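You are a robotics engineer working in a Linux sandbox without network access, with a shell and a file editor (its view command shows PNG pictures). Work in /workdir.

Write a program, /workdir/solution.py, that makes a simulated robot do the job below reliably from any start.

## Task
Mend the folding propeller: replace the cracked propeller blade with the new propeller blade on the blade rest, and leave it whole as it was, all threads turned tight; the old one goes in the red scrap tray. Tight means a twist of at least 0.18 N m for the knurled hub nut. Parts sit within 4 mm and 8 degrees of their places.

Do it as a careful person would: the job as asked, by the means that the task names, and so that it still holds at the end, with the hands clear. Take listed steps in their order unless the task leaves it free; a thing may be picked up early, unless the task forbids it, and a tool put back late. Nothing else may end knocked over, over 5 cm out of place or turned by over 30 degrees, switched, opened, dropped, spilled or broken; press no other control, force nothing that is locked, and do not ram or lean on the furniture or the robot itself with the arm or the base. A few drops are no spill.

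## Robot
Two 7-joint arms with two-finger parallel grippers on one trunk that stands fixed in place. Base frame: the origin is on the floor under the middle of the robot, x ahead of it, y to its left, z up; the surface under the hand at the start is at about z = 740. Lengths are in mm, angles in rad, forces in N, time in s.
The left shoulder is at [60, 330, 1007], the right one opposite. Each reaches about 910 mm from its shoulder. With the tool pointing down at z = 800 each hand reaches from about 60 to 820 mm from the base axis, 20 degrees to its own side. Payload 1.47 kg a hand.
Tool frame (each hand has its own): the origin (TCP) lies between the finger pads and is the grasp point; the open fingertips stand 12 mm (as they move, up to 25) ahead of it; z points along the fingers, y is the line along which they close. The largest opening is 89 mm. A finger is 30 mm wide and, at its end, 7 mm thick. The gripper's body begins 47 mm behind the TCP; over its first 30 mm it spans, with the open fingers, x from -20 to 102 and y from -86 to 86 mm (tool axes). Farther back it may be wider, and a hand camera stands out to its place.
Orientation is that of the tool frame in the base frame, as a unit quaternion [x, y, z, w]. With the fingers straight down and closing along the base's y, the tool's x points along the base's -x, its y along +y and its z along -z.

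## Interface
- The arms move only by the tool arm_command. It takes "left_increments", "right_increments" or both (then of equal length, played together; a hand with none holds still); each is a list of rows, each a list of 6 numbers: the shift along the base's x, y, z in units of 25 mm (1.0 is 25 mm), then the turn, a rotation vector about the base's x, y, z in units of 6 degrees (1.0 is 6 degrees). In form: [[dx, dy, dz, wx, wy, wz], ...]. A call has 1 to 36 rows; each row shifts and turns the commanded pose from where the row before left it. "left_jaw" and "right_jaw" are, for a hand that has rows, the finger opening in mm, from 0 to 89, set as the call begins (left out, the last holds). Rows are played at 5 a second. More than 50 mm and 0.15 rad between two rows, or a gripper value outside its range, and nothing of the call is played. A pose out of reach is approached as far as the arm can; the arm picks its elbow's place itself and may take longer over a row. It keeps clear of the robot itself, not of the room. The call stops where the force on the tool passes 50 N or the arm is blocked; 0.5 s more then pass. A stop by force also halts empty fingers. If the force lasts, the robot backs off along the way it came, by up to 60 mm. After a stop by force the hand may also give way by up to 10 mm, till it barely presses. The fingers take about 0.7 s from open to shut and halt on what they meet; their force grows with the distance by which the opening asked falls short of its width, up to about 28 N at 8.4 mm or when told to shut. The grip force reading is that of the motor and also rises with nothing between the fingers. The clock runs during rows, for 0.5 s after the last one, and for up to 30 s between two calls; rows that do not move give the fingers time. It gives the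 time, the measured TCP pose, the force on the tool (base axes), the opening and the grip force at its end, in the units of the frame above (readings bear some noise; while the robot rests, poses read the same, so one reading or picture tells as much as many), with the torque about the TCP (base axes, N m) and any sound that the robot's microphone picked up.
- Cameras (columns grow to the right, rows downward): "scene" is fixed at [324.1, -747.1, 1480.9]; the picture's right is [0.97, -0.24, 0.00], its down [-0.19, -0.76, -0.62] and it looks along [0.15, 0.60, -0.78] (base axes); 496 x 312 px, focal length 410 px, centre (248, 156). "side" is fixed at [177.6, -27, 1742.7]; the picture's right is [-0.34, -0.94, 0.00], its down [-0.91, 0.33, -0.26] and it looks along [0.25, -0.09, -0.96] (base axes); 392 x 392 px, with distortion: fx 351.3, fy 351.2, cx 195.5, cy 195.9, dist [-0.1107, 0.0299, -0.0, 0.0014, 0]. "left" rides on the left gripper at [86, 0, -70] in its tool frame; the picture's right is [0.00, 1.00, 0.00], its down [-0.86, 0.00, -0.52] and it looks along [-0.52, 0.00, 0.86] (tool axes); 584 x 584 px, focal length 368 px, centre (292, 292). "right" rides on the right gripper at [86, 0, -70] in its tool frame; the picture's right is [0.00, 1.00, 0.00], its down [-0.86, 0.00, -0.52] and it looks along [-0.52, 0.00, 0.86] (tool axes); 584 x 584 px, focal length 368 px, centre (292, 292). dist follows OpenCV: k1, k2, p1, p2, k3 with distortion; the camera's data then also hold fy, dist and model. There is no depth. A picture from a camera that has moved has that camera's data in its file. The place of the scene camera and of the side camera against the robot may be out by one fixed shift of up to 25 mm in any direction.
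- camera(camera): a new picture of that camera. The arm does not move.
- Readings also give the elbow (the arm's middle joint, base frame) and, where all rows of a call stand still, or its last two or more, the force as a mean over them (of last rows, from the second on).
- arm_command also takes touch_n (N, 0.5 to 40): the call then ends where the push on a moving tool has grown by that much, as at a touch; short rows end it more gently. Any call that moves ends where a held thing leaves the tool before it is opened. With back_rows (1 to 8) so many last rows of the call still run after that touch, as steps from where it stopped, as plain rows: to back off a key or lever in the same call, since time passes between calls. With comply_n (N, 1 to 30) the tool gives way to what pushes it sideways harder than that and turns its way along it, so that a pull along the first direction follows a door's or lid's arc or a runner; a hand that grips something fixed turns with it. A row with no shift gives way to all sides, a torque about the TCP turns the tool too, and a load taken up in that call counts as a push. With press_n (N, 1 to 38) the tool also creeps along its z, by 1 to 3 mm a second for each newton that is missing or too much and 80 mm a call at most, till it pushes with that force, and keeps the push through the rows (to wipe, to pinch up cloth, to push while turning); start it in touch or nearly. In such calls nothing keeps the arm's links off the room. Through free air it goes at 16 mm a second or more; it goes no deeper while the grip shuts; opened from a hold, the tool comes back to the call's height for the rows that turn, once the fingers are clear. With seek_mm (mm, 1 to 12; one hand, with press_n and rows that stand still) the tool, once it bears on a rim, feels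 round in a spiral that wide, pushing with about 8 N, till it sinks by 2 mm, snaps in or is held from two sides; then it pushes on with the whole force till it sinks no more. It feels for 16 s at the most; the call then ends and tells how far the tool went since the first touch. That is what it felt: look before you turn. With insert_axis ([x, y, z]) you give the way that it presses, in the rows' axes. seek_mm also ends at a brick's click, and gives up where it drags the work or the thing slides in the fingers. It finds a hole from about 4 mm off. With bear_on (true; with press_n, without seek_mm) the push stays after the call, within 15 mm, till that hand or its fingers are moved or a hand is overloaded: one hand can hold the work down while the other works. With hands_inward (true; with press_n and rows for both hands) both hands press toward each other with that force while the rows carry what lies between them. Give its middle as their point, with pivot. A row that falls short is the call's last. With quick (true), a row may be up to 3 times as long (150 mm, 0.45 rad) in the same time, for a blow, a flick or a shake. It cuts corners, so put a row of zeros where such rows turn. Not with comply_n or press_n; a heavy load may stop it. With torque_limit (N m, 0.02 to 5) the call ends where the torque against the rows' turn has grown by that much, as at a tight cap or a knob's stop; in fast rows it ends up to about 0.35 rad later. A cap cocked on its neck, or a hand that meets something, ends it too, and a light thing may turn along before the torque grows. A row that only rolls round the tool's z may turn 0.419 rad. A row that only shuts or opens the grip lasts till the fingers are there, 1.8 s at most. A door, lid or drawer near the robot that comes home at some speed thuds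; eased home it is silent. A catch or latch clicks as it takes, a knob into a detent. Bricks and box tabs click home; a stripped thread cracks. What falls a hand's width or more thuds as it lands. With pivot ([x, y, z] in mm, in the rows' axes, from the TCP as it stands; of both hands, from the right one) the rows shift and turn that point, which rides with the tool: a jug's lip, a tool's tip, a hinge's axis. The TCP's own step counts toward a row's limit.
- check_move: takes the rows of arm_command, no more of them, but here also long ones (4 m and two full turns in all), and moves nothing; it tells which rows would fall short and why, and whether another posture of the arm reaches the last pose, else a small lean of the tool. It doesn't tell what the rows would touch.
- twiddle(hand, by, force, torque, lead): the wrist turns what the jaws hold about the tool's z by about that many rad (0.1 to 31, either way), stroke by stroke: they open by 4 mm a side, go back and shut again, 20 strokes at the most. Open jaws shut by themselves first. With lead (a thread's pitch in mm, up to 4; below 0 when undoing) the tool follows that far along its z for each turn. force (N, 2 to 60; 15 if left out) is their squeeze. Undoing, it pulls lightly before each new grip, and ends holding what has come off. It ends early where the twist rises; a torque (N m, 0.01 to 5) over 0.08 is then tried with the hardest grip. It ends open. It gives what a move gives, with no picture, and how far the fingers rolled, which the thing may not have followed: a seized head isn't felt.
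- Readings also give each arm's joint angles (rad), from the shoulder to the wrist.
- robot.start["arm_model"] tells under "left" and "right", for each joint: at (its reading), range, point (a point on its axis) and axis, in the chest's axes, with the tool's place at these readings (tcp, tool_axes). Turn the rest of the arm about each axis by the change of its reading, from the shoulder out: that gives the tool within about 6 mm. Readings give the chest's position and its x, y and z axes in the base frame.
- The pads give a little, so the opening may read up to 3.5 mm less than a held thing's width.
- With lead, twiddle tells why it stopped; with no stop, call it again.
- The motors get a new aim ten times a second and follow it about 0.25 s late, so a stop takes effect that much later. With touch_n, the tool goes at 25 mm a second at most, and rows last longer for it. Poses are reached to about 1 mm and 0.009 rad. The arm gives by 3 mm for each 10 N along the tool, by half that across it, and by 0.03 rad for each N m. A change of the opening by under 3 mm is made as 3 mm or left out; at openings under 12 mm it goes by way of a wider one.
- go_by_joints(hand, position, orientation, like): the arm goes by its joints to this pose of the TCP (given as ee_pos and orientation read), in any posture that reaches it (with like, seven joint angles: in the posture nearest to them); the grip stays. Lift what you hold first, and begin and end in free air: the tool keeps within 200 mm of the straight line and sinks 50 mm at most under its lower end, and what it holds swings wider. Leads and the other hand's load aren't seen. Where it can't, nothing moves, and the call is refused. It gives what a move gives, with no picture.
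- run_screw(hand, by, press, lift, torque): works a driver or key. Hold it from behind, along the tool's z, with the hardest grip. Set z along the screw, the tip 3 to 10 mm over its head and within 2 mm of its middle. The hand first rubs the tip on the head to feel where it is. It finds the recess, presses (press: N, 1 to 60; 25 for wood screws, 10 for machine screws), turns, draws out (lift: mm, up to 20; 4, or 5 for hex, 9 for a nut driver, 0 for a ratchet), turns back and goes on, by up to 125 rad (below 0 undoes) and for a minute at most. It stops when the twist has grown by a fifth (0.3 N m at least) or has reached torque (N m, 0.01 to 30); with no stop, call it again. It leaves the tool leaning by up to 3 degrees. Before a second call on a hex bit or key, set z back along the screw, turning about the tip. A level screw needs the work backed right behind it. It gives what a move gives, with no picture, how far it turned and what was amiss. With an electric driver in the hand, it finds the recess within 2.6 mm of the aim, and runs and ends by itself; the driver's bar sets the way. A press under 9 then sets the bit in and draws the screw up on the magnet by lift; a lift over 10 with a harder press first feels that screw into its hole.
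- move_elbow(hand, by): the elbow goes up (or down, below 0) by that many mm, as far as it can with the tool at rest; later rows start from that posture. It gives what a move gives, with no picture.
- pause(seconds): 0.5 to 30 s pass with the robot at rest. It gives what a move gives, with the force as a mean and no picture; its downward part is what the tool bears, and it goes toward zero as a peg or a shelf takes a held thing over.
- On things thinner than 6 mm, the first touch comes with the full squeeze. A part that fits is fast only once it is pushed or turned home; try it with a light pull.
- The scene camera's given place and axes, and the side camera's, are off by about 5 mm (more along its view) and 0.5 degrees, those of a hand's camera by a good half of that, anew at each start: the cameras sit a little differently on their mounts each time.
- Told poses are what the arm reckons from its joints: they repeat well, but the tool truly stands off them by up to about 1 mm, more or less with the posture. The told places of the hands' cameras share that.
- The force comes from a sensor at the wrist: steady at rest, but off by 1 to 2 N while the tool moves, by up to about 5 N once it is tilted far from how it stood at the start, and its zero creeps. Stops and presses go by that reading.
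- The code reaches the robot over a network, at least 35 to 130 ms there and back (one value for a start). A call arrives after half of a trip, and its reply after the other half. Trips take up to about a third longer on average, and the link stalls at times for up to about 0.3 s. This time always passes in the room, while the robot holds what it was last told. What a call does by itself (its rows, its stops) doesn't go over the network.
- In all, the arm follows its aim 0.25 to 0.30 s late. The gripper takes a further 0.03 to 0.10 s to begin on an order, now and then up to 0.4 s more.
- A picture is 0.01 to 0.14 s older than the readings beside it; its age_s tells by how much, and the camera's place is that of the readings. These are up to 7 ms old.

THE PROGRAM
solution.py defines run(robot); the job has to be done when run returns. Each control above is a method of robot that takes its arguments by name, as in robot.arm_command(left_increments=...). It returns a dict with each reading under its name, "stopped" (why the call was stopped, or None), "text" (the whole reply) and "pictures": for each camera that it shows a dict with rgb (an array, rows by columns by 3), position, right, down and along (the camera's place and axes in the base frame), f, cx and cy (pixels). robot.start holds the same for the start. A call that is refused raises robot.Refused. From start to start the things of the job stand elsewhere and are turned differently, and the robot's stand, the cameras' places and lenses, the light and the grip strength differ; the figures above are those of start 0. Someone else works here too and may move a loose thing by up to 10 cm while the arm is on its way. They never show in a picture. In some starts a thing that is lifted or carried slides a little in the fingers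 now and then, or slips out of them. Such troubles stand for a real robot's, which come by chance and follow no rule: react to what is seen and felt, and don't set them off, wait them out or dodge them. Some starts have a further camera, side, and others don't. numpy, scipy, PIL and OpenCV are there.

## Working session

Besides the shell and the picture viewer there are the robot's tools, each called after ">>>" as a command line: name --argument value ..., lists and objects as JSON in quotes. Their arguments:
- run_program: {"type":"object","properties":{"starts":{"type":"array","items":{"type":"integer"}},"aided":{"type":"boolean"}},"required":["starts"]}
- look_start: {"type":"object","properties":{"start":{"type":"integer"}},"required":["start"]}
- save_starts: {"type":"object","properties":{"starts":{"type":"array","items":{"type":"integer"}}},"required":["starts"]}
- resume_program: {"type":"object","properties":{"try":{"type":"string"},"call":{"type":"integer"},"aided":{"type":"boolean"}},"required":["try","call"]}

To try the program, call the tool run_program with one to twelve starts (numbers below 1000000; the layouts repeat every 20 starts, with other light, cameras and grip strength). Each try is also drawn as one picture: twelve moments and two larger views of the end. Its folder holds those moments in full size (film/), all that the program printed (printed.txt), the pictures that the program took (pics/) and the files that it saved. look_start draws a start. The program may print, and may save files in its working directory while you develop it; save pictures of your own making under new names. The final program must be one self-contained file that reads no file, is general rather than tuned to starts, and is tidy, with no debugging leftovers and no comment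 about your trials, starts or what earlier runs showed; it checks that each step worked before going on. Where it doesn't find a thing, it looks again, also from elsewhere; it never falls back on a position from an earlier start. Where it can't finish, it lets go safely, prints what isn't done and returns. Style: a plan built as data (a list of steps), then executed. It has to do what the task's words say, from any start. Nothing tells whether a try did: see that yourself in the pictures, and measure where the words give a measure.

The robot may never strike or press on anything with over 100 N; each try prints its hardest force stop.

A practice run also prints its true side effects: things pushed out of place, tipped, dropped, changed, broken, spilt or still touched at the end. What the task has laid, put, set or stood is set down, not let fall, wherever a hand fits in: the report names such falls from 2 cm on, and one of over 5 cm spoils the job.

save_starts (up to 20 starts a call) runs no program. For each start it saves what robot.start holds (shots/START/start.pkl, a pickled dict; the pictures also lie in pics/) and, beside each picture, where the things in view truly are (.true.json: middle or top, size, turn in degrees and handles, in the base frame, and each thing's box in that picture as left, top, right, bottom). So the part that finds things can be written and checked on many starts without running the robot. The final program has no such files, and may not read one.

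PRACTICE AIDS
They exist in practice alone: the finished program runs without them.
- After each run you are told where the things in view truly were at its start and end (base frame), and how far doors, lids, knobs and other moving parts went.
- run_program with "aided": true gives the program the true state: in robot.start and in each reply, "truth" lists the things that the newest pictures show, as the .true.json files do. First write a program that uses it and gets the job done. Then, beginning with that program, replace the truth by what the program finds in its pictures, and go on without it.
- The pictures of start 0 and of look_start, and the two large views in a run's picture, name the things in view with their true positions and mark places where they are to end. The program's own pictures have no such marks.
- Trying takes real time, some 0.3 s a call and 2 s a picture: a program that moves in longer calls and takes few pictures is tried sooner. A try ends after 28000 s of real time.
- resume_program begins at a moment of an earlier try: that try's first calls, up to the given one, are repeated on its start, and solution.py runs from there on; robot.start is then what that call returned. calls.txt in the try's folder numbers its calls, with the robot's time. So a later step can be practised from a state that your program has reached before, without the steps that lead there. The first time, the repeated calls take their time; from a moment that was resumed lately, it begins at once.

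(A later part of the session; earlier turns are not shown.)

>>> run_program --starts '[54,55,56,57,58,59,60,61,62,63,64,65]'

```text
start 54: the program ran to its end; ended at 1236 s after 453 calls; force stops 0; side effects: none; picture: runs/016_start54/film.png
truly, at the start (base frame, mm): motor stand middle [464.0, -1.0, 795.0], turned -71.0 degrees; propeller blade middle [455.0, -322.0, 753.0], turned -70.0 degrees; propeller blade middle [431.0, 100.0, 804.0], turned 108.0 degrees; blade clamp middle [464.0, -1.0, 817.0], turned -71.0 degrees; spinner cap middle [464.0, -1.0, 842.0], turned -71.0 degrees; cracked propeller blade middle [498.0, -102.0, 804.0], turned -72.0 degrees; red scrap tray top [440.0, 228.0, 744.0], turned -90.0 degrees; red scrap tray middle [440.0, 228.0, 755.0], turned -90.0 degrees; blade rest middle [456.0, -327.0, 751.0], turned -70.0 degrees
truly, at the end (base frame, mm): motor stand middle [464.0, -1.0, 795.0], turned -72.0 degrees; propeller blade middle [498.0, -101.0, 800.0], turned -71.0 degrees; propeller blade middle [410.0, 90.0, 800.0], turned 125.0 degrees; blade clamp middle [652.0, -312.0, 747.0], turned -42.0 degrees; knurled hub nut middle [580.0, 97.0, 747.0], turned -162.0 degrees; spinner cap middle [640.0, 38.0, 763.0], turned -72.0 degrees; cracked propeller blade middle [425.0, 219.0, 748.0], turned 98.0 degrees; red scrap tray top [441.0, 229.0, 744.0], turned -90.0 degrees; red scrap tray middle [441.0, 229.0, 755.0], turned -90.0 degrees; blade rest middle [456.0, -327.0, 751.0], turned -70.0 degrees
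While trying to put the cracked blade in the scrap tray: something is in the way of the hand.
While trying to put the cracked blade in the scrap tray: something is in the way of the hand.
While trying to put the cracked blade in the scrap tray: something is in the way of the hand.
While trying to put the cracked blade in the scrap tray: something is in the way of the hand.
While trying to set the other blade straight: the other blade is nowhere to be seen.
While trying to set the other blade straight: the hand did not get where it was sent (it fell short).
While trying to set the other blade straight: the other blade is nowhere to be seen.
While trying to set the other blade straight: the other blade is nowhere to be seen.
While trying to set the other blade straight: the other blade is nowhere to be seen.
Not done: set the other blade straight; put the blade clamp back; put the hub nut back and tighten it; snap the spinner cap back on.

start 55: the program ran to its end; ended at 724 s after 222 calls; force stops 0; side effects: none; picture: runs/016_start55/film.png
truly, at the start (base frame, mm): motor stand middle [507.0, -107.0, 795.0], turned -83.0 degrees; propeller blade middle [277.0, -327.0, 753.0], turned -74.0 degrees; propeller blade middle [494.0, -1.0, 804.0], turned 96.0 degrees; blade clamp middle [506.0, -107.0, 817.0], turned -83.0 degrees; spinner cap middle [507.0, -107.0, 842.0], turned -83.0 degrees; cracked propeller blade middle [519.0, -213.0, 804.0], turned -84.0 degrees; red scrap tray top [284.0, 202.0, 744.0], turned -74.0 degrees; red scrap tray middle [284.0, 202.0, 755.0], turned -74.0 degrees; blade rest middle [278.0, -333.0, 751.0], turned -75.0 degrees; leaflet middle [734.0, -148.0, 873.0], turned -77.0 degrees; chequered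 cloth middle [738.0, 269.0, 768.0], its own corners [[625.0, 327.0, 747.0], [640.0, 249.0, 743.0], [801.0, 146.0, 749.0], [891.0, 263.0, 756.0]], 20% lying open
truly, at the end (base frame, mm): motor stand middle [506.0, -107.0, 795.0], turned -84.0 degrees; propeller blade middle [518.0, -213.0, 804.0], turned -83.0 degrees; propeller blade middle [494.0, -2.0, 804.0], turned 97.0 degrees; blade clamp middle [506.0, -108.0, 817.0], turned -83.0 degrees; spinner cap middle [506.0, -107.0, 842.0], turned -90.0 degrees; cracked propeller blade middle [290.0, 200.0, 748.0], turned -70.0 degrees; red scrap tray top [284.0, 202.0, 744.0], turned -74.0 degrees; leaflet middle [734.0, -148.0, 873.0], turned -77.0 degrees; blade rest middle [277.0, -333.0, 751.0], turned -74.0 degrees
The propeller is mended, and the cracked blade is in the scrap tray.

start 56: the program ran to its end; ended at 708 s after 214 calls; force stops 0; side effects: none; picture: runs/016_start56/film.png
truly, at the start (base frame, mm): motor stand middle [301.0, -32.0, 795.0], turned -86.0 degrees; propeller blade middle [306.0, -333.0, 753.0], turned -55.0 degrees; propeller blade middle [293.0, 74.0, 804.0], turned 94.0 degrees; blade clamp middle [301.0, -32.0, 817.0], turned -86.0 degrees; spinner cap middle [301.0, -32.0, 842.0], turned -86.0 degrees; cracked propeller blade middle [309.0, -138.0, 804.0], turned -86.0 degrees; red scrap tray top [272.0, 200.0, 744.0], turned -87.0 degrees; leaflet middle [691.0, -152.0, 873.0], turned -95.0 degrees; blade rest middle [308.0, -338.0, 751.0], turned -56.0 degrees; red scrap tray middle [272.0, 200.0, 755.0], turned -87.0 degrees; chequered cloth middle [738.0, 269.0, 768.0], its own corners [[625.0, 327.0, 747.0], [640.0, 249.0,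 743.0], [801.0, 146.0, 749.0], [891.0, 263.0, 756.0]], 20% lying open
truly, at the end (base frame, mm): motor stand middle [301.0, -32.0, 795.0], turned -86.0 degrees; propeller blade middle [310.0, -138.0, 804.0], turned -85.0 degrees; propeller blade middle [293.0, 74.0, 804.0], turned 94.0 degrees; blade clamp middle [301.0, -32.0, 817.0], turned -86.0 degrees; spinner cap middle [301.0, -32.0, 842.0], turned -86.0 degrees; cracked propeller blade middle [261.0, 207.0, 748.0], turned -95.0 degrees; red scrap tray top [272.0, 200.0, 744.0], turned -87.0 degrees; red scrap tray middle [272.0, 200.0, 755.0], turned -87.0 degrees; blade rest middle [309.0, -337.0, 751.0], turned -56.0 degrees; leaflet middle [691.0, -152.0, 873.0], turned -95.0 degrees
The propeller is mended, and the cracked blade is in the scrap tray.

start 57: the program ran to its end; ended at 716 s after 215 calls; force stops 0; side effects: none; picture: runs/016_start57/film.png
truly, at the start (base frame, mm): motor stand middle [495.0, 53.0, 795.0], turned -90.0 degrees; propeller blade middle [296.0, -372.0, 753.0], turned -63.0 degrees; propeller blade middle [496.0, 159.0, 804.0], turned 90.0 degrees; blade clamp middle [495.0, 53.0, 817.0], turned -90.0 degrees; spinner cap middle [495.0, 53.0, 842.0], turned -90.0 degrees; cracked propeller blade middle [495.0, -54.0, 804.0], turned -90.0 degrees; red scrap tray top [265.0, 173.0, 744.0], turned -86.0 degrees; red scrap tray middle [265.0, 173.0, 755.0], turned -86.0 degrees; leaflet middle [741.0, -102.0, 873.0], turned -79.0 degrees
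truly, at the end (base frame, mm): motor stand middle [495.0, 53.0, 795.0], turned -90.0 degrees; propeller blade middle [496.0, -53.0, 804.0], turned -89.0 degrees; propeller blade middle [495.0, 159.0, 804.0], turned 90.0 degrees; blade clamp middle [496.0, 53.0, 817.0], turned -90.0 degrees; spinner cap middle [495.0, 53.0, 842.0], turned -90.0 degrees; cracked propeller blade middle [266.0, 161.0, 748.0], turned -86.0 degrees; red scrap tray top [265.0, 173.0, 744.0], turned -86.0 degrees; leaflet middle [741.0, -102.0, 873.0], turned -79.0 degrees; red scrap tray middle [265.0, 173.0, 755.0], turned -86.0 degrees; chequered cloth middle [738.0, 269.0, 768.0], its own corners [[625.0, 327.0, 747.0], [640.0, 249.0, 743.0], [801.0, 145.0, 749.0], [891.0, 263.0, 756.0]], 20% lying open
The propeller is mended, and the cracked blade is in the scrap tray.

start 58: the program ran to its end; ended at 754 s after 234 calls; force stops 0; side effects: none; picture: runs/016_start58/film.png
truly, at the start (base frame, mm): motor stand middle [440.0, -259.0, 795.0], turned -127.0 degrees; propeller blade middle [260.0, -317.0, 753.0], turned -96.0 degrees; propeller blade middle [504.0, -174.0, 804.0], turned 53.0 degrees; blade clamp middle [440.0, -259.0, 817.0], turned -127.0 degrees; spinner cap middle [440.0, -259.0, 842.0], turned -127.0 degrees; cracked propeller blade middle [375.0, -344.0, 804.0], turned -127.0 degrees; red scrap tray top [284.0, 216.0, 744.0], turned -96.0 degrees; blade rest middle [259.0, -323.0, 751.0], turned -96.0 degrees; orange t-shirt middle [704.0, -558.0, 786.0], its own corners (two of the hem, then the upper outer ends) [[802.0, -601.0, 742.0], [770.0, -583.0, 741.0], [801.0, -519.0, 770.0], [800.0, -533.0, 744.0]], the middle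 of its top edge [645.0, -537.0, 819.0], 12% lying open; leaflet middle [724.0, -108.0, 873.0], turned -93.0 degrees; red scrap tray middle [284.0, 216.0, 755.0], turned -96.0 degrees
truly, at the end (base frame, mm): motor stand middle [439.0, -260.0, 795.0], turned -127.0 degrees; propeller blade middle [374.0, -344.0, 804.0], turned -127.0 degrees; propeller blade middle [502.0, -174.0, 804.0], turned 54.0 degrees; blade clamp middle [439.0, -259.0, 817.0], turned -127.0 degrees; spinner cap middle [439.0, -260.0, 842.0], turned -126.0 degrees; cracked propeller blade middle [292.0, 205.0, 748.0], turned -89.0 degrees; red scrap tray top [284.0, 216.0, 744.0], turned -96.0 degrees; blade rest middle [258.0, -323.0, 751.0], turned -96.0 degrees; leaflet middle [724.0, -108.0, 873.0], turned -93.0 degrees
The propeller is mended, and the cracked blade is in the scrap tray.

start 59: the program ran to its end; ended at 757 s after 228 calls; force stops 0; side effects: none; picture: runs/016_start59/film.png
truly, at the start (base frame, mm): motor stand middle [541.0, -138.0, 795.0], turned -84.0 degrees; propeller blade middle [470.0, -413.0, 753.0], turned -73.0 degrees; propeller blade middle [530.0, -32.0, 804.0], turned 96.0 degrees; blade clamp middle [541.0, -138.0, 817.0], turned -84.0 degrees; spinner cap middle [541.0, -138.0, 842.0], turned -84.0 degrees; cracked propeller blade middle [551.0, -244.0, 804.0], turned -84.0 degrees; red scrap tray top [436.0, 139.0, 744.0], turned -100.0 degrees; red scrap tray middle [436.0, 139.0, 755.0], turned -100.0 degrees; blade rest middle [471.0, -419.0, 751.0], turned -73.0 degrees
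truly, at the end (base frame, mm): motor stand middle [541.0, -138.0, 795.0], turned -84.0 degrees; propeller blade middle [552.0, -243.0, 804.0], turned -84.0 degrees; propeller blade middle [531.0, -32.0, 804.0], turned 95.0 degrees; blade clamp middle [541.0, -138.0, 817.0], turned -85.0 degrees; spinner cap middle [541.0, -138.0, 842.0], turned -100.0 degrees; cracked propeller blade middle [434.0, 128.0, 748.0], turned -100.0 degrees; red scrap tray top [436.0, 140.0, 744.0], turned -100.0 degrees; leaflet middle [877.0, -210.0, 873.0], turned -102.0 degrees; blade rest middle [471.0, -419.0, 751.0], turned -73.0 degrees; red scrap tray middle [436.0, 140.0, 755.0], turned -100.0 degrees
The propeller is mended, and the cracked blade is in the scrap tray.

start 60: the program ran to its end; ended at 710 s after 212 calls; force stops 0; side effects: none; picture: runs/016_start60/film.png
truly, at the start (base frame, mm): motor stand middle [456.0, -118.0, 795.0], turned -82.0 degrees; propeller blade middle [375.0, -393.0, 753.0], turned -88.0 degrees; propeller blade middle [441.0, -12.0, 804.0], turned 98.0 degrees; blade clamp middle [456.0, -118.0, 817.0], turned -82.0 degrees; spinner cap middle [456.0, -118.0, 842.0], turned -82.0 degrees; cracked propeller blade middle [470.0, -224.0, 804.0], turned -82.0 degrees; red scrap tray top [395.0, 152.0, 744.0], turned -78.0 degrees; red scrap tray middle [395.0, 152.0, 755.0], turned -78.0 degrees; blade rest middle [375.0, -398.0, 751.0], turned -88.0 degrees; leaflet middle [780.0, -247.0, 873.0], turned -90.0 degrees
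truly, at the end (base frame, mm): motor stand middle [455.0, -118.0, 795.0], turned -82.0 degrees; propeller blade middle [468.0, -224.0, 804.0], turned -84.0 degrees; propeller blade middle [441.0, -13.0, 804.0], turned 98.0 degrees; blade clamp middle [455.0, -118.0, 817.0], turned -82.0 degrees; spinner cap middle [455.0, -118.0, 842.0], turned -83.0 degrees; cracked propeller blade middle [387.0, 159.0, 748.0], turned -82.0 degrees; red scrap tray top [395.0, 153.0, 744.0], turned -78.0 degrees; red scrap tray middle [395.0, 153.0, 755.0], turned -78.0 degrees; leaflet middle [780.0, -247.0, 873.0], turned -90.0 degrees; blade rest middle [375.0, -398.0, 751.0], turned -88.0 degrees
The propeller is mended, and the cracked blade is in the scrap tray.

start 61: the program ran to its end; ended at 706 s after 212 calls; force stops 0; side effects: none; picture: runs/016_start61/film.png
truly, at the start (base frame, mm): motor stand middle [540.0, -175.0, 795.0], turned -70.0 degrees; propeller blade middle [334.0, -400.0, 751.0], turned -89.0 degrees; propeller blade middle [504.0, -75.0, 804.0], turned 110.0 degrees; blade clamp middle [540.0, -175.0, 817.0], turned -70.0 degrees; spinner cap middle [540.0, -175.0, 842.0], turned -70.0 degrees; cracked propeller blade middle [576.0, -276.0, 804.0], turned -70.0 degrees; red scrap tray top [316.0, 225.0, 744.0], turned -85.0 degrees; red scrap tray middle [316.0, 225.0, 755.0], turned -85.0 degrees; blade rest middle [368.0, -363.0, 751.0], turned -103.0 degrees; leaflet middle [756.0, -107.0, 873.0], turned -91.0 degrees; chequered cloth middle [788.0, 269.0, 768.0], its own corners [[675.0, 327.0, 747.0], [690.0, 249.0, 743.0], [851.0, 145.0, 749.0], [941.0, 263.0, 756.0]], 20% lying open
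truly, at the end (base frame, mm): motor stand middle [540.0, -175.0, 795.0], turned -70.0 degrees; propeller blade middle [576.0, -275.0, 804.0], turned -70.0 degrees; propeller blade middle [504.0, -75.0, 804.0], turned 110.0 degrees; blade clamp middle [540.0, -176.0, 817.0], turned -70.0 degrees; spinner cap middle [540.0, -175.0, 842.0], turned -70.0 degrees; cracked propeller blade middle [321.0, 225.0, 748.0], turned -82.0 degrees; red scrap tray top [316.0, 225.0, 744.0], turned -85.0 degrees; leaflet middle [756.0, -107.0, 873.0], turned -91.0 degrees; blade rest middle [368.0, -364.0, 751.0], turned -103.0 degrees
The propeller is mended, and the cracked blade is in the scrap tray.

start 62: the program ran to its end; ended at 717 s after 217 calls; force stops 0; side effects: none; picture: runs/016_start62/film.png
truly, at the start (base frame, mm): motor stand middle [343.0, -52.0, 795.0], turned -106.0 degrees; propeller blade middle [330.0, -268.0, 753.0], turned -99.0 degrees; propeller blade middle [372.0, 51.0, 804.0], turned 74.0 degrees; blade clamp middle [343.0, -52.0, 817.0], turned -106.0 degrees; spinner cap middle [343.0, -52.0, 842.0], turned -106.0 degrees; cracked propeller blade middle [314.0, -154.0, 804.0], turned -106.0 degrees; red scrap tray top [347.0, 217.0, 744.0], turned -80.0 degrees; red scrap tray middle [347.0, 217.0, 755.0], turned -80.0 degrees; blade rest middle [328.0, -274.0, 751.0], turned -99.0 degrees
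truly, at the end (base frame, mm): motor stand middle [343.0, -52.0, 795.0], turned -106.0 degrees; propeller blade middle [315.0, -155.0, 804.0], turned -105.0 degrees; propeller blade middle [372.0, 50.0, 804.0], turned 75.0 degrees; blade clamp middle [344.0, -52.0, 817.0], turned -106.0 degrees; spinner cap middle [343.0, -52.0, 842.0], turned -68.0 degrees; cracked propeller blade middle [345.0, 206.0, 748.0], turned -84.0 degrees; red scrap tray top [347.0, 217.0, 744.0], turned -80.0 degrees; blade rest middle [328.0, -274.0, 751.0], turned -99.0 degrees; red scrap tray middle [347.0, 217.0, 755.0], turned -80.0 degrees; leaflet middle [761.0, -41.0, 873.0], turned -95.0 degrees
The propeller is mended, and the cracked blade is in the scrap tray.

start 63: the program ran to its end; ended at 945 s after 369 calls; force stops 0; side effects: none; picture: runs/016_start63/film.png
truly, at the start (base frame, mm): motor stand middle [414.0, -231.0, 795.0], turned -87.0 degrees; propeller blade middle [406.0, -477.0, 753.0], turned -116.0 degrees; propeller blade middle [409.0, -124.0, 804.0], turned 93.0 degrees; blade clamp middle [414.0, -231.0, 817.0], turned -87.0 degrees; spinner cap middle [414.0, -231.0, 842.0], turned -87.0 degrees; cracked propeller blade middle [419.0, -337.0, 804.0], turned -87.0 degrees; red scrap tray top [362.0, 43.0, 744.0], turned -87.0 degrees; red scrap tray middle [362.0, 43.0, 755.0], turned -87.0 degrees; blade rest middle [403.0, -482.0, 751.0], turned -116.0 degrees
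truly, at the end (base frame, mm): motor stand middle [414.0, -231.0, 795.0], turned -87.0 degrees; propeller blade middle [418.0, -337.0, 804.0], turned -88.0 degrees; propeller blade middle [409.0, -125.0, 804.0], turned 93.0 degrees; blade clamp middle [414.0, -231.0, 817.0], turned -88.0 degrees; spinner cap middle [414.0, -231.0, 842.0], turned -73.0 degrees; cracked propeller blade middle [362.0, 41.0, 748.0], turned -87.0 degrees; red scrap tray top [362.0, 43.0, 744.0], turned -87.0 degrees; blade rest middle [403.0, -482.0, 751.0], turned -117.0 degrees; red scrap tray middle [362.0, 43.0, 755.0], turned -87.0 degrees; leaflet middle [787.0, -345.0, 873.0], turned -96.0 degrees
While trying to undo the hub nut: the hub nut slipped out of the fingers.
While trying to put the hub nut back and tighten it: the hub nut slipped out of the fingers.
While trying to snap the spinner cap back on: the spinner cap slipped out of the fingers.
While trying to snap the spinner cap back on: the spinner cap does not go on.
The propeller is mended, and the cracked blade is in the scrap tray.

start 64: the program ran to its end; ended at 1682 s after 814 calls; force stops 0; side effects: none; picture: runs/016_start64/film.png
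truly, at the start (base frame, mm): motor stand middle [334.0, -205.0, 795.0], turned -100.0 degrees; propeller blade middle [291.0, -423.0, 753.0], turned -61.0 degrees; propeller blade middle [353.0, -101.0, 804.0], turned 80.0 degrees; blade clamp middle [334.0, -205.0, 817.0], turned -100.0 degrees; spinner cap middle [334.0, -205.0, 842.0], turned -100.0 degrees; cracked propeller blade middle [315.0, -310.0, 804.0], turned -100.0 degrees; red scrap tray top [286.0, 43.0, 744.0], turned -97.0 degrees; blade rest middle [293.0, -428.0, 751.0], turned -61.0 degrees; red scrap tray middle [286.0, 43.0, 755.0], turned -97.0 degrees; leaflet middle [700.0, -228.0, 873.0], turned -110.0 degrees
truly, at the end (base frame, mm): motor stand middle [331.0, -208.0, 795.0], turned -100.0 degrees; propeller blade middle [311.0, -312.0, 804.0], turned -101.0 degrees; propeller blade middle [349.0, -103.0, 804.0], turned 80.0 degrees; blade clamp middle [331.0, -207.0, 817.0], turned -100.0 degrees; knurled hub nut middle [331.0, -208.0, 831.0], turned -141.0 degrees; spinner cap middle [521.0, 14.0, 763.0], turned -116.0 degrees; cracked propeller blade middle [288.0, 42.0, 748.0], turned -97.0 degrees; red scrap tray top [286.0, 43.0, 744.0], turned -97.0 degrees; leaflet middle [700.0, -228.0, 873.0], turned -110.0 degrees; red scrap tray middle [286.0, 43.0, 755.0], turned -97.0 degrees; chequered cloth middle [738.0, 169.0, 768.0], its own corners [[625.0, 227.0, 747.0], [640.0, 149.0, 743.0], [801.0, 45.0, 749.0], [891.0, 163.0, 756.0]], 20% lying open
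While trying to snap the spinner cap back on: the spinner cap does not go on.
While trying to snap the spinner cap back on: the spinner cap does not go on.
While trying to snap the spinner cap back on: the spinner cap does not go on.
While trying to snap the spinner cap back on: the spinner cap does not go on.
While trying to snap the spinner cap back on: the spinner cap does not go on.
Not done: snap the spinner cap back on.

start 65: the program ran to its end; ended at 709 s after 218 calls; force stops 0; side effects: none; picture: runs/016_start65/film.png
truly, at the start (base frame, mm): motor stand middle [506.0, -180.0, 795.0], turned -89.0 degrees; propeller blade middle [276.0, -357.0, 753.0], turned -106.0 degrees; propeller blade middle [504.0, -74.0, 804.0], turned 91.0 degrees; blade clamp middle [506.0, -180.0, 817.0], turned -89.0 degrees; spinner cap middle [506.0, -180.0, 842.0], turned -89.0 degrees; cracked propeller blade middle [507.0, -287.0, 804.0], turned -89.0 degrees; red scrap tray top [273.0, 174.0, 744.0], turned -97.0 degrees; red scrap tray middle [273.0, 174.0, 755.0], turned -97.0 degrees; blade rest middle [274.0, -362.0, 751.0], turned -106.0 degrees; leaflet middle [739.0, -90.0, 873.0], turned -88.0 degrees; chequered cloth middle [738.0, 269.0, 768.0], its own corners [[625.0, 327.0, 747.0], [640.0, 249.0, 743.0], [801.0, 146.0, 749.0], [891.0, 263.0, 756.0]], 20% lying open
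truly, at the end (base frame, mm): motor stand middle [506.0, -180.0, 795.0], turned -89.0 degrees; propeller blade middle [509.0, -286.0, 804.0], turned -88.0 degrees; propeller blade middle [504.0, -74.0, 804.0], turned 91.0 degrees; blade clamp middle [506.0, -180.0, 817.0], turned -90.0 degrees; spinner cap middle [506.0, -180.0, 842.0], turned -90.0 degrees; cracked propeller blade middle [271.0, 163.0, 748.0], turned -97.0 degrees; red scrap tray top [273.0, 174.0, 744.0], turned -97.0 degrees; leaflet middle [739.0, -90.0, 873.0], turned -88.0 degrees; blade rest middle [274.0, -362.0, 751.0], turned -107.0 degrees
The propeller is mended, and the cracked blade is in the scrap tray.
```

```bash
cd /workdir && grep -n "==\|PRINT" runs/016_start54/log.txt | cut -c1-200 | head -50; awk '/== put the cracked/,/== put the new/' runs/016_start54/log.txt | cut -c1-210 | head -70
```

```text
1:== get the arms ready
4:== done True cpu 0.0
5:== find the propeller
48:== done True cpu 1.7 mount [ 2.4   0.88  1.8  -0.15 -0.2  -0.45] stand [463.7  -1.6 740.    0.    0.  -71.5]
49:== look the table over
62:== done True cpu 0.9
63:== pull off the spinner cap
88:== done True cpu 0.6
89:== undo the hub nut
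123:== done True cpu 0.8
124:== lift off the blade clamp
150:== done True cpu 0.7
151:== put the cracked blade in the scrap tray
180:PRINT While trying to put the cracked blade in the scrap tray: something is in the way of the hand.
212:PRINT While trying to put the cracked blade in the scrap tray: something is in the way of the hand.
264:PRINT While trying to put the cracked blade in the scrap tray: something is in the way of the hand.
312:PRINT While trying to put the cracked blade in the scrap tray: something is in the way of the hand.
378:== done True cpu 6.7
379:== put the new blade on its pin
421:== done True cpu 3.7
422:== set the new blade straight
428:== done True cpu 0.3
429:== set the other blade straight
551:PRINT While trying to set the other blade straight: the other blade is nowhere to be seen.
660:PRINT While trying to set the other blade straight: the hand did not get where it was sent (it fell short).
806:PRINT While trying to set the other blade straight: the other blade is nowhere to be seen.
941:PRINT While trying to set the other blade straight: the other blade is nowhere to be seen.
1066:PRINT While trying to set the other blade straight: the other blade is nowhere to be seen.
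1067:== done False cpu 161.5
1068:== take the hand clear
1070:== done True cpu 0.0
1071:PRINT Not done: set the other blade straight; put the blade clamp back; put the hub nut back and tighten it; snap the spinner cap back on.
== put the cracked blade in the scrap tray
 88 move<rise<travel<look_from                   t=338 [ 651.4 -311.8  914.6   -0.1    0.2  -41.5] F=[0.0, 0.1, 0.0] w=60.0 j7=-124  
 89 move<travel<look_from<look_closely           t=341 [472.1 -27.1 915.1  -0.   -0.2 -71.2] F=[-0.1, 0.0, 0.0] w=39.3 j7=-63  
 90 feel<travel<look_from<look_closely           t=343 [472.3 -27.4 879.3  -0.   -0.2 -71.2] F=[0.1, 0.1, 0.0] w=39.3 j7=-61  
 91 look<look_from<look_closely<find             t=343 [472.3 -27.4 879.3  -0.   -0.2 -71.2] F=[0.1, 0.1, 0.0] w=39.3 j7=-61  
    PIC 21
    FIT BASE check_stand pic21 s=0.94 col=0.59 X=[463.8  -1.9 740.    0.    0.  -71.4] d=[0.4 0.  0.  0.  0.  0. ]
    FIT BLADE borne_out pic21 s=0.78 col=0.88 X=[472.3 -27.1 798.2   0.6   3.4 -71.4] d=[-0.1  0.1  0.2  0.6  3.4 -0. ]
 92 move<travel<reach_for<take                   t=345 [472.4 -27.3 879.6  -0.   -0.2 -71.2] F=[0.2, 0.1, 0.0] w=39.3 j7=-61  
 93 feel<reach_for<take<bring                    t=348 [472.6 -26.9 824.    0.   -0.3 -71.6] F=[0.0, -0.1, 0.1] w=39.3 j7=-56  
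 94 set_opening<take<bring                       t=349 [472.7 -26.9 824.2   0.   -0.3 -71.6] F=[0.1, 0.0, 0.2] w=21.9 j7=-56  
 95 feel<take<bring                              t=352 [472.5 -27.2 848.7   0.   -0.3 -71.6] F=[0.1, 0.0, -0.4] w=21.9 j7=-58  
 96 move<rise<take<bring                         t=354 [472.9 -27.1 915.3  -0.   -0.2 -71.8] F=[0.3, -0.2, -0.3] w=21.9 j7=-62  
 97 look<take<bring                              t=354 [472.9 -27.1 915.3  -0.   -0.2 -71.8] F=[0.3, -0.2, -0.3] w=21.9 j7=-62  
    PIC 22
    FIT BLADE measure_grip pic22 s=0.92 col=0.48 X=[472.2 -27.6 889.5  -0.    3.4 -71.3] d=[ 0.2 -0.8  0.1 -0.6 -0.2  0.3]
    GRIP cracked blade [  0.1  -0.8 -25.8  -0.    3.5   0.5]
 98 move<rise<travel<look_from                   t=355 [472.9 -27.  916.1  -0.   -0.2 -71.6] F=[0.2, -0.1, -0.3] w=21.9 j7=-62  
 99 move<travel<look_from<scrap                  t=356 [429.8 -27.2 916.3  -0.1   0.2 -71.6] F=[0.0, 0.2, -0.2] w=21.9 j7=-64  
100 move<travel<look_from<scrap                  t=362 [430.2 138.6 916.1   0.1   0.4  97.9] F=[0.1, 0.0, -0.3] w=21.9 j7=141  
101 move<travel<look_from<scrap                  t=363 [435.7 138.3 916.4   0.   -3.5  97.5] F=[0.0, 0.0, -0.2] w=21.9 j7=139  
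102 feel<travel<look_from<scrap                  t=364 [435.6 138.1 915.2   0.   -3.5  97.4] F=[0.0, -0.1, -0.1] w=21.9 j7=139  
103 look<look_from<scrap<bring                   t=364 [435.6 138.1 915.2   0.   -3.5  97.4] F=[0.0, -0.1, -0.1] w=21.9 j7=139  
    PIC 23
    FIT TRAY scrap pic23 s=0.71 col=0.49 X=[439.3 226.5 740.    0.    0.  -90. ] d=[ 0.1 -0.6  0.   0.   0.   0. ]
    FIT BLADE measure_grip pic23 s=0.92 col=0.27 X=[435.3 137.4 889.7  -0.1   0.1  97.8] d=[-2.4  1.2  0.2 -0.1  0.1 -0. ]
    GRIP cracked blade [ -2.2   0.4 -25.4  -0.1   3.6   0.4]
104 move<travel<lay<scrap                        t=365 [436.3 140.6 915.2   0.   -3.5  97.5] F=[0.1, 0.0, -0.1] w=21.9 j7=139  
105 feel<travel<lay<scrap                        t=371 [437.4 141.3 818.2   0.   -3.5  97.5] F=[0.2, -0.7, 3.5] w=21.9 j7=140 stopped in row 24 (right hand): the force on the tool changed by as much as was aske
PRINT While trying to put the cracked blade in the scrap tray: something is in the way of the hand.
106 move<rise<travel<lay                         t=373 [436.4 140.5 914.1   0.   -3.5  97.5] F=[0.1, 0.2, -0.3] w=21.9 j7=138  
107 move<travel<lay<set_aside                    t=374 [430.1 140.3 914.7  -0.1   0.1  97.9] F=[0.0, -0.1, -0.5] w=21.9 j7=140  
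108 move<travel<lay<set_aside                    t=380 [ 429.9 -573.9  914.1   -0.1   -0.3 -101.4] F=[-0.1, 0.1, -0.3] w=21.9 j7=-111  
109 move<travel<lay<set_aside                    t=380 [ 436.1 -573.7  915.1    0.5   -3.4 -101.6] F=[0.0, 0.0, -0.2] w=21.9 j7=-107  
110 feel<travel<lay<set_aside                    t=387 [ 435.8 -574.1  785.2    0.5   -3.4 -101.7] F=[0.2, -0.3, -0.3] w=21.9 j7=-115  
111 feel<lay<set_aside<free_hand                 t=390 [ 435.8 -573.6  766.1    0.5   -3.4 -101.6] F=[0.2, 0.0, 0.4] w=21.9 j7=-116 stopped in row 12 (right hand): the force on the tool changed by as much as wa
112 set_opening<let_go<lay<set_aside             t=391 [ 435.8 -573.6  766.1    0.5   -3.4 -101.6] F=[0.1, 0.0, 0.2] w=38.7 j7=-116  
113 move<rise<travel<look_from                   t=393 [ 435.8 -573.9  821.1    0.5   -3.4 -101.6] F=[0.0, 0.0, -0.2] w=38.7 j7=-111  
114 move<travel<look_from<look_closely           t=394 [ 436.7 -573.1  821.3    0.1   -0.2 -101.1] F=[0.1, 0.1, -0.3] w=38.7 j7=-117  
115 look<look_from<look_closely<find             t=394 [ 436.7 -573.1  821.3    0.1   -0.2 -101.1] F=[0.1, 0.1, -0.3] w=38.7 j7=-117  
    PIC 24
    FIT BLADE borne_out pic24 s=0.86 col=0.89 X=[ 435.2 -575.3  740.8   -5.4    2.1 -101.2] d=[ 2.5 -0.9  0.8 -5.4  2.1  0.1]
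116 move<travel<reach_for<take                   t=395 [ 434.8 -574.9  821.1    0.1   -0.2 -101.1] F=[0.2, 0.1, 0.0] w=38.7 j7=-117  
117 feel<reach_for<take<bring                    t=398 [ 435.1 -575.1  767.4    0.1   -0.2 -101.1] F=[0.2, -0.1, 0.0] w=38.7 j7=-122  
118 set_opening<take<bring                       t=400 [ 435.2 -575.1  767.4   -0.2    0.1 -101.1] F=[0.3, -0.1, -0.1] w=21.9 j7=-122  
119 feel<take<bring                              t=403 [ 435.3 -574.8  791.9   -0.2    0.1 -101.1] F=[0.1, 0.1, -0.5] w=21.9 j7=-119  
120 move<rise<take<bring                         t=405 [ 435.3 -575.   914.6   -0.2   -0.  -101.1] F=[0.2, 0.0, -0.2] w=21.9 j7=-112  
121 look<take<bring                              t=405 [ 435.3 -575.   914.6   -0.2   -0.  -101.1] F=[0.2, 0.0, -0.2] w=21.9 j7=-112  
    PIC 25
    FIT BLADE measure_grip pic25 s=0.88 col=0.79 X=[ 434.5 -575.9  887.6   -2.1    1.  -100.6] d=[ 0.9 -0.5 -0.5  3.6 -1.4  0.5]
    GRIP cracked blade [  1.   -0.6 -27.   -2.    1.    0.5]
122 move<travel<look_from<scrap                  t=407 [ 430.2 -575.   914.4   -0.2   -0.  -101.2] F=[0.3, -0.1, -0.3] w=21.9 j7=-112  
123 move<travel<look_from<scrap                  t=412 [429.4 138.9 914.9  -0.3   0.   97.6] F=[0.1, -0.1, -0.2] w=21.9 j7=142  
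124 move<travel<look_from<scrap                  t=413 [436.2 138.7 915.3   2.1  -1.   97.5] F=[0.1, 0.2, -0.2] w=21.9 j7=140  
125 look<look_from<scrap<bring                   t=413 [436.2 138.7 915.3   2.1  -1.   97.5] F=[0.1, 0.2, -0.2] w=21.9 j7=140  
    PIC 26
    FIT TRAY scrap pic26 s=0.63 col=0.48 X=[439.4 226.2 740.    0.    0.  -89.9] d=[0.3 0.1 0.  0.  0.  0.1]
    FIT BLADE measure_grip pic26 s=0.93 col=0.23 X=[435.1 137.  888.3   0.7  -0.1  98.1] d=[-3.   0.9 -0.   0.5 -0.1  0. ]
    GRIP cracked blade [ -2.    0.3 -27.   -1.5   1.    0.5]
126 move<travel<lay<scrap                        t=414 [436.8 141.3 915.2   1.4  -0.9  97.5] F=[0.1, 0.1, -0.2] w=21.9 j7=140  
127 feel<travel<lay<scrap                        t=420 [437.9 142.  816.    1.4  -0.9  97.5] F=[0.2, -0.2, 4.0] w=21.9 j7=142 stopped in row 23 (right hand): the force on the tool changed by as much as was aske
PRINT While trying to put the cracked blade in the scrap tray: something is in the way of the hand.
128 move<rise<travel<lay                         t=422 [436.6 140.7 912.7   1.4  -0.9  97.5] F=[0.1, 0.1, -0.2] w=21.9 j7=140  
129 move<travel<lay<set_aside                    t=423 [430.2 141.3 913.1  -0.1  -0.1  97.5] F=[0.1, 0.0, -0.4] w=21.9 j7=141  
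130 move<travel<lay<set_aside                    t=428 [ 430.8  -47.7  913.1   -0.1   -0.1 -101.3] F=[-0.1, 0.1, -0.2] w=21.9 j7=-39  
131 move<travel<lay<set_aside                    t=431 [ 663.5  -47.7  913.8    1.3   -0.9 -101.5] F=[0.1, -0.1, -0.4] w=21.9 j7=-43  
132 feel<travel<lay<set_aside                    t=437 [ 663.5  -48.1  786.2    1.2   -0.9 -101.5] F=[0.1, -0.2, -0.1] w=21.9 j7=-39  
133 feel<lay<set_aside<free_hand                 t=440 [ 663.5  -47.6  767.1    1.3   -0.9 -101.5] F=[0.4, -0.2, 0.2] w=21.9 j7=-39 stopped in row 12 (right hand): the force on the tool changed by as much as wa
134 set_opening<let_go<lay<set_aside             t=442 [ 663.5  -47.6  767.1    1.3   -0.9 -101.5] F=[0.2, -0.3, -0.1] w=39.3 j7=-39  
135 move<rise<travel<look_from                   t=443 [ 663.1  -47.8  821.3    1.5   -0.8 -101.5] F=[0.3, -0.1, -0.3] w=39.3 j7=-40  
```

View /workdir/runs/016_start54/film.png

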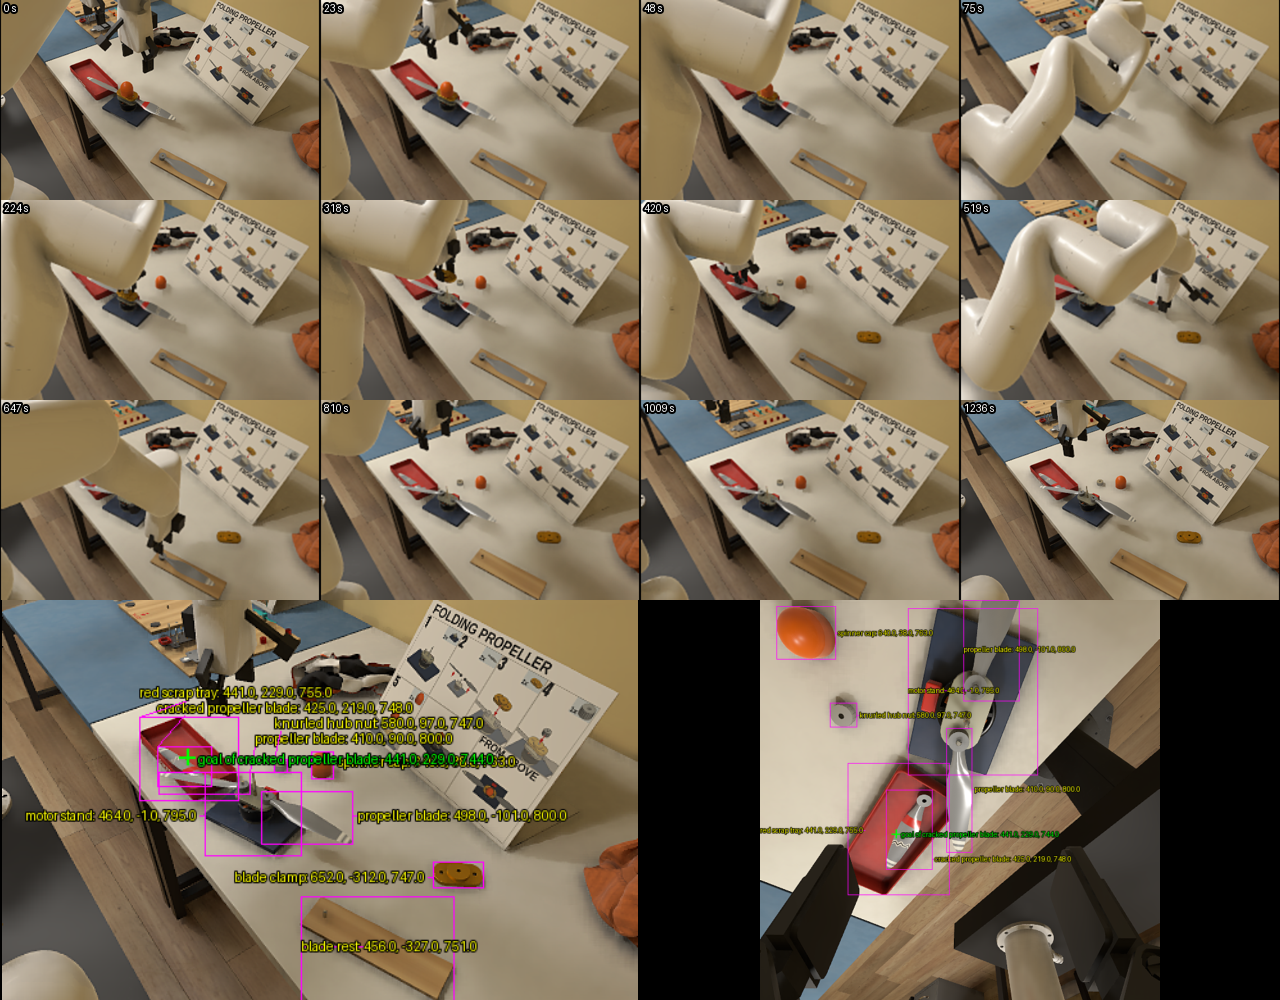

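```bash
cd /workdir && awk '/== snap the/,0' runs/016_start64/log.txt | grep -v "look<\|PIC" | cut -c1-190 | head -64; grep "== done True.*mount" runs/016_start64/log.txt
```

```text
== snap the spinner cap back on
192 move<rise<travel<look_from                   t=678 [ 332.7 -207.4  915.3    0.    -0.2 -100.6] F=[0.3, -0.1, -0.5] w=42.4 j7=-54  
193 move<travel<look_from<look_closely           t=680 [ 484.9 -119.8  915.3    0.3    0.  -130.3] F=[0.4, -0.1, -0.7] w=60.4 j7=-23  
194 feel<travel<look_from<look_closely           t=684 [ 484.9 -120.5  822.     0.3    0.  -130.3] F=[0.1, -0.3, -0.7] w=60.4 j7=-22  
    FIT CAP borne_out pic41 s=0.86 col=1.00 X=[ 484.4 -120.5  739.3    0.     0.  -130.5] d=[-0.1  0.  -0.1  0.   0.   0. ]
196 move<travel<reach_for<take                   t=686 [ 485.  -120.4  822.3    0.3    0.  -130.3] F=[0.0, -0.2, -0.6] w=60.4 j7=-22  
197 feel<reach_for<take<bring                    t=689 [ 485.2 -120.7  767.6    0.3    0.  -130.3] F=[0.0, -0.1, -0.5] w=60.4 j7=-21  
198 set_opening<take<bring                       t=690 [ 485.2 -120.7  767.6    0.3    0.  -130.3] F=[0.4, -0.1, -0.6] w=44.0 j7=-21  
199 feel<take<bring                              t=693 [ 485.  -120.   792.2    0.3    0.  -130.3] F=[0.1, 0.0, -0.7] w=44.0 j7=-22  
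200 move<rise<take<bring                         t=696 [ 485.1 -120.4  915.1   -0.    -0.1 -130.3] F=[0.3, 0.1, -1.1] w=44.0 j7=-23  
    FIT CAP measure_grip pic42 s=0.83 col=0.95 X=[ 485.2 -120.8  887.2   -0.9    2.1 -130.3] d=[-0.2  0.3  0.4 -0.8  2.2  0. ]
    GRIP spinner cap [  0.2   0.3 -27.9  -0.8   2.2  -0. ]
202 move<travel<look_from<put_on                 t=698 [ 331.2 -206.3  913.8    0.9   -2.2 -100.5] F=[0.2, 0.0, -1.1] w=44.0 j7=-53  
203 feel<travel<look_from<put_on                 t=700 [ 331.8 -206.2  893.3    0.9   -2.2 -100.4] F=[0.1, 0.2, -0.7] w=44.0 j7=-53  
    FIT CAP measure_grip pic43 s=0.75 col=0.98 X=[ 332.7 -207.3  865.9    0.8    0.7 -100.4] d=[-0.3  0.4  0.5  0.8  0.7  0. ]
    GRIP spinner cap [ -0.1   0.7 -27.4  -0.1   2.9  -0. ]
    FIT BASE check_stand pic43 s=0.70 col=0.51 X=[ 331.8 -207.7  740.     0.     0.  -100.6] d=[ 0.3 -0.2  0.   0.   0.   0. ]
205 move<travel<put_on<bring                     t=701 [ 332.2 -206.   893.4   -0.1   -2.9 -100.5] F=[0.2, 0.0, -0.8] w=44.0 j7=-53  
206 feel<put_on<bring                            t=703 [ 332.3 -205.9  870.    -0.1   -2.9 -100.5] F=[0.3, 0.1, -0.9] w=44.0 j7=-53  
207 feel<put_on<bring                            t=707 [ 331.9 -206.2  852.2   -0.1   -2.9 -100.5] F=[-0.7, -0.6, -0.6] w=44.0 j7=-52 stopped in row 15 (right hand): the force on the tool ch
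208 move<rise<travel<look_from                   t=708 [ 332.1 -206.2  893.3   -0.1   -2.8 -100.5] F=[0.4, 0.2, -0.7] w=44.0 j7=-53  
209 move<travel<look_from<put_on                 t=709 [ 332.  -206.3  893.     0.    -2.8 -100.6] F=[0.3, -0.1, -0.8] w=44.0 j7=-53  
    FIT CAP measure_grip pic44 s=0.76 col=0.97 X=[ 332.7 -207.9  865.9    0.     0.2 -100.6] d=[ 0.1  0.2  0.2  0.1  0.2 -0. ]
    GRIP spinner cap [  0.1   0.9 -27.2   0.    3.1  -0. ]
    FIT BASE check_stand pic44 s=0.71 col=0.51 X=[ 331.9 -207.9  740.     0.     0.  -100.6] d=[ 0.5 -0.   0.   0.   0.   0. ]
211 move<travel<put_on<bring                     t=711 [ 330.9 -206.3  893.1    0.    -2.8 -100.6] F=[0.3, -0.2, -0.8] w=44.0 j7=-53  
212 feel<put_on<bring                            t=713 [ 331.4 -206.1  870.4   -0.1   -2.9 -100.5] F=[0.4, 0.0, -0.7] w=44.0 j7=-53  
213 feel<put_on<bring                            t=716 [ 331.1 -206.4  852.6    0.    -2.8 -100.6] F=[-0.1, 0.1, -0.9] w=43.6 j7=-52 stopped in row 16 (right hand): the force on the tool cha
214 move<rise<travel<look_from                   t=718 [ 331.6 -205.9  892.4    0.    -2.8 -100.6] F=[0.4, 0.1, -0.9] w=43.6 j7=-53  
215 move<travel<look_from<put_on                 t=719 [ 331.6 -205.9  892.3    0.    -2.8 -100.6] F=[0.4, 0.1, -1.0] w=43.6 j7=-53  
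    FIT CAP measure_grip pic45 s=0.74 col=0.97 X=[ 332.3 -207.1  865.7   -0.2   -0.5 -100.6] d=[-0.4 -0.   0.6 -0.2 -0.7 -0. ]
    GRIP spinner cap [ -0.3   0.9 -26.6  -0.2   2.4  -0. ]
    FIT BASE check_stand pic45 s=0.72 col=0.51 X=[ 332.  -208.1  740.     0.     0.  -100.5] d=[0.7 0.1 0.  0.  0.  0.1]
217 move<travel<put_on<bring                     t=720 [ 330.9 -208.2  892.2    0.4   -2.2 -100.6] F=[0.1, 0.3, -0.7] w=43.6 j7=-53  
218 feel<put_on<bring                            t=722 [ 330.8 -207.8  869.6    0.4   -2.2 -100.6] F=[0.2, -0.1, -0.8] w=43.6 j7=-53  
219 feel<put_on<bring                            t=726 [ 330.9 -207.6  851.6    0.4   -2.2 -100.6] F=[-0.2, -0.3, -0.2] w=43.6 j7=-53 stopped in row 15 (right hand): the force on the tool ch
220 move<rise<travel<look_from                   t=727 [ 330.8 -207.7  893.     0.4   -2.2 -100.6] F=[0.4, 0.1, -0.9] w=43.6 j7=-53  
221 move<travel<look_from<put_on                 t=728 [ 331.  -206.5  892.6   -0.1   -2.3 -100.5] F=[0.3, 0.0, -1.1] w=43.6 j7=-53  
    FIT CAP measure_grip pic46 s=0.75 col=0.97 X=[ 331.8 -207.3  865.6    0.1    0.8 -100.6] d=[-0.1  0.1 -0.4  0.4  0.7 -0. ]
    GRIP spinner cap [ -0.4   1.  -27.    0.2   3.1  -0. ]
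    FIT BASE check_stand pic46 s=0.70 col=0.51 X=[ 331.9 -207.9  740.     0.     0.  -100.6] d=[ 0.5 -0.   0.   0.   0.   0. ]
223 move<travel<put_on<bring                     t=730 [ 332.3 -207.3  892.4   -0.5   -3.1 -100.5] F=[0.3, 0.0, -0.8] w=43.6 j7=-53  
224 feel<put_on<bring                            t=731 [ 331.4 -207.1  869.7   -0.    -3.1 -100.5] F=[0.3, 0.2, -0.8] w=43.6 j7=-52  
225 feel<put_on<bring                            t=735 [ 332.1 -206.7  852.3   -0.    -3.1 -100.5] F=[-0.2, 0.0, -0.3] w=43.6 j7=-52 stopped in row 15 (right hand): the force on the tool cha
226 move<rise<travel<look_from                   t=736 [ 332.5 -206.9  893.    -0.    -3.1 -100.5] F=[0.3, 0.1, -0.8] w=43.6 j7=-53  
227 move<travel<look_from<put_on                 t=738 [ 331.7 -206.9  892.8   -0.    -3.1 -100.5] F=[0.1, -0.1, -1.0] w=43.6 j7=-53  
    FIT CAP measure_grip pic47 s=0.75 col=0.97 X=[ 332.4 -207.8  865.9    0.3    0.2 -100.6] d=[-0.3 -0.1  0.1  0.1  0.2  0. ]
    GRIP spinner cap [ -0.7   0.9 -26.9   0.3   3.3  -0. ]
    FIT BASE check_stand pic47 s=0.72 col=0.51 X=[ 331.9 -207.8  740.     0.     0.  -100.6] d=[ 0.3 -0.   0.   0.   0.   0. ]
229 move<travel<put_on<bring                     t=739 [ 332.5 -205.5  892.6   -0.6   -3.7 -100.5] F=[0.2, -0.1, -1.0] w=43.6 j7=-52  
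230 feel<put_on<bring                            t=741 [ 332.4 -205.7  870.    -0.6   -3.7 -100.5] F=[0.4, 0.2, -0.6] w=43.6 j7=-52  
231 feel<put_on<bring                            t=744 [ 332.3 -205.6  853.2   -0.6   -3.7 -100.5] F=[0.4, -0.1, -0.3] w=43.6 j7=-52 stopped in row 14 (right hand): the force on the tool cha
232 move<rise<travel<look_from                   t=746 [ 332.2 -205.9  892.9   -0.6   -3.7 -100.5] F=[0.4, 0.1, -1.1] w=43.6 j7=-52  
233 move<travel<look_from<put_on                 t=747 [ 331.1 -206.2  892.9   -0.1   -3.2 -100.5] F=[0.4, 0.1, -0.9] w=43.6 j7=-53  
    FIT CAP measure_grip pic48 s=0.74 col=0.97 X=[ 331.8 -207.3  866.1    0.2    0.  -100.6] d=[ 0.1  0.1  0.1  0.  -0.1 -0. ]
    GRIP spinner cap [ -0.6   1.  -26.8   0.4   3.2  -0. ]
    FIT BASE check_stand pic48 s=0.72 col=0.50 X=[ 332.  -207.9  740.     0.     0.  -100.5] d=[0.4 0.  0.  0.  0.  0.1]
235 move<travel<put_on<bring                     t=748 [ 331.1 -206.2  892.9   -0.1   -3.2 -100.5] F=[0.5, 0.0, -0.9] w=43.6 j7=-53  
236 feel<put_on<bring                            t=750 [ 331.  -204.9  870.4   -0.1   -3.2 -100.5] F=[0.4, 0.3, -0.9] w=43.6 j7=-52  
237 feel<put_on<bring                            t=753 [ 331.7 -205.   853.4   -0.1   -3.2 -100.5] F=[0.2, 0.1, -0.6] w=43.6 j7=-52 stopped in row 14 (right hand): the force on the tool chan
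238 move<rise<travel<look_from                   t=755 [ 331.4 -205.3  892.5   -0.1   -3.2 -100.5] F=[0.3, 0.3, -0.9] w=43.6 j7=-52  
239 move<travel<look_from<put_on                 t=756 [ 331.3 -206.3  892.7   -0.6   -3.2 -100.5] F=[0.3, 0.2, -1.0] w=43.6 j7=-53  
    FIT CAP measure_grip pic49 s=0.75 col=0.97 X=[ 332.1 -207.3  865.6   -0.2    0.2 -100.6] d=[-0.1  0.3 -0.3  0.1  0.2 -0. ]
    GRIP spinner cap [ -0.7   1.2 -27.1   0.4   3.4  -0. ]
== done True cpu 1.6 mount [ 1.62  2.39 -2.96 -0.04 -0.12 -0.09] stand [ 335.2 -205.5  740.     0.     0.  -100.5]
```

```bash
cd /workdir && ls -d runs/*start14 runs/*start34; for d in runs/*start14 runs/*start34; do ls $d | head -20 | tr '\n' ' '; echo; grep -i "tray\|scrap" $d/log.txt 2>/dev/null| cut -c1-200 | head -14; done
```

```text
runs/013_start34

calls.txt film film.png log.txt pics printed.txt solution.py v_001_ov0.pkl v_001_ov0.png v_002_ov1.pkl v_002_ov1.png v_003_ov2.pkl v_003_ov2.png v_004_cal.pkl v_004_cal.png v_005_cal.pkl v_005_cal.png v_006_cal.pkl v_006_cal.png v_007_cal.pkl 
   CHG 2 ov1: red scrap tray [440.0, 228.0, 755.0] -90.0 0 inhand [259.  11. 344.]
   CHG 35 tray: cracked propeller blade [440.0, 149.0, 892.0] -90.0 2 inhand [-79.  -0.  22.]ls: cannot access 'runs/*start14': No such file or directory
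ls: cannot access 'runs/*start14': No such file or directory
```

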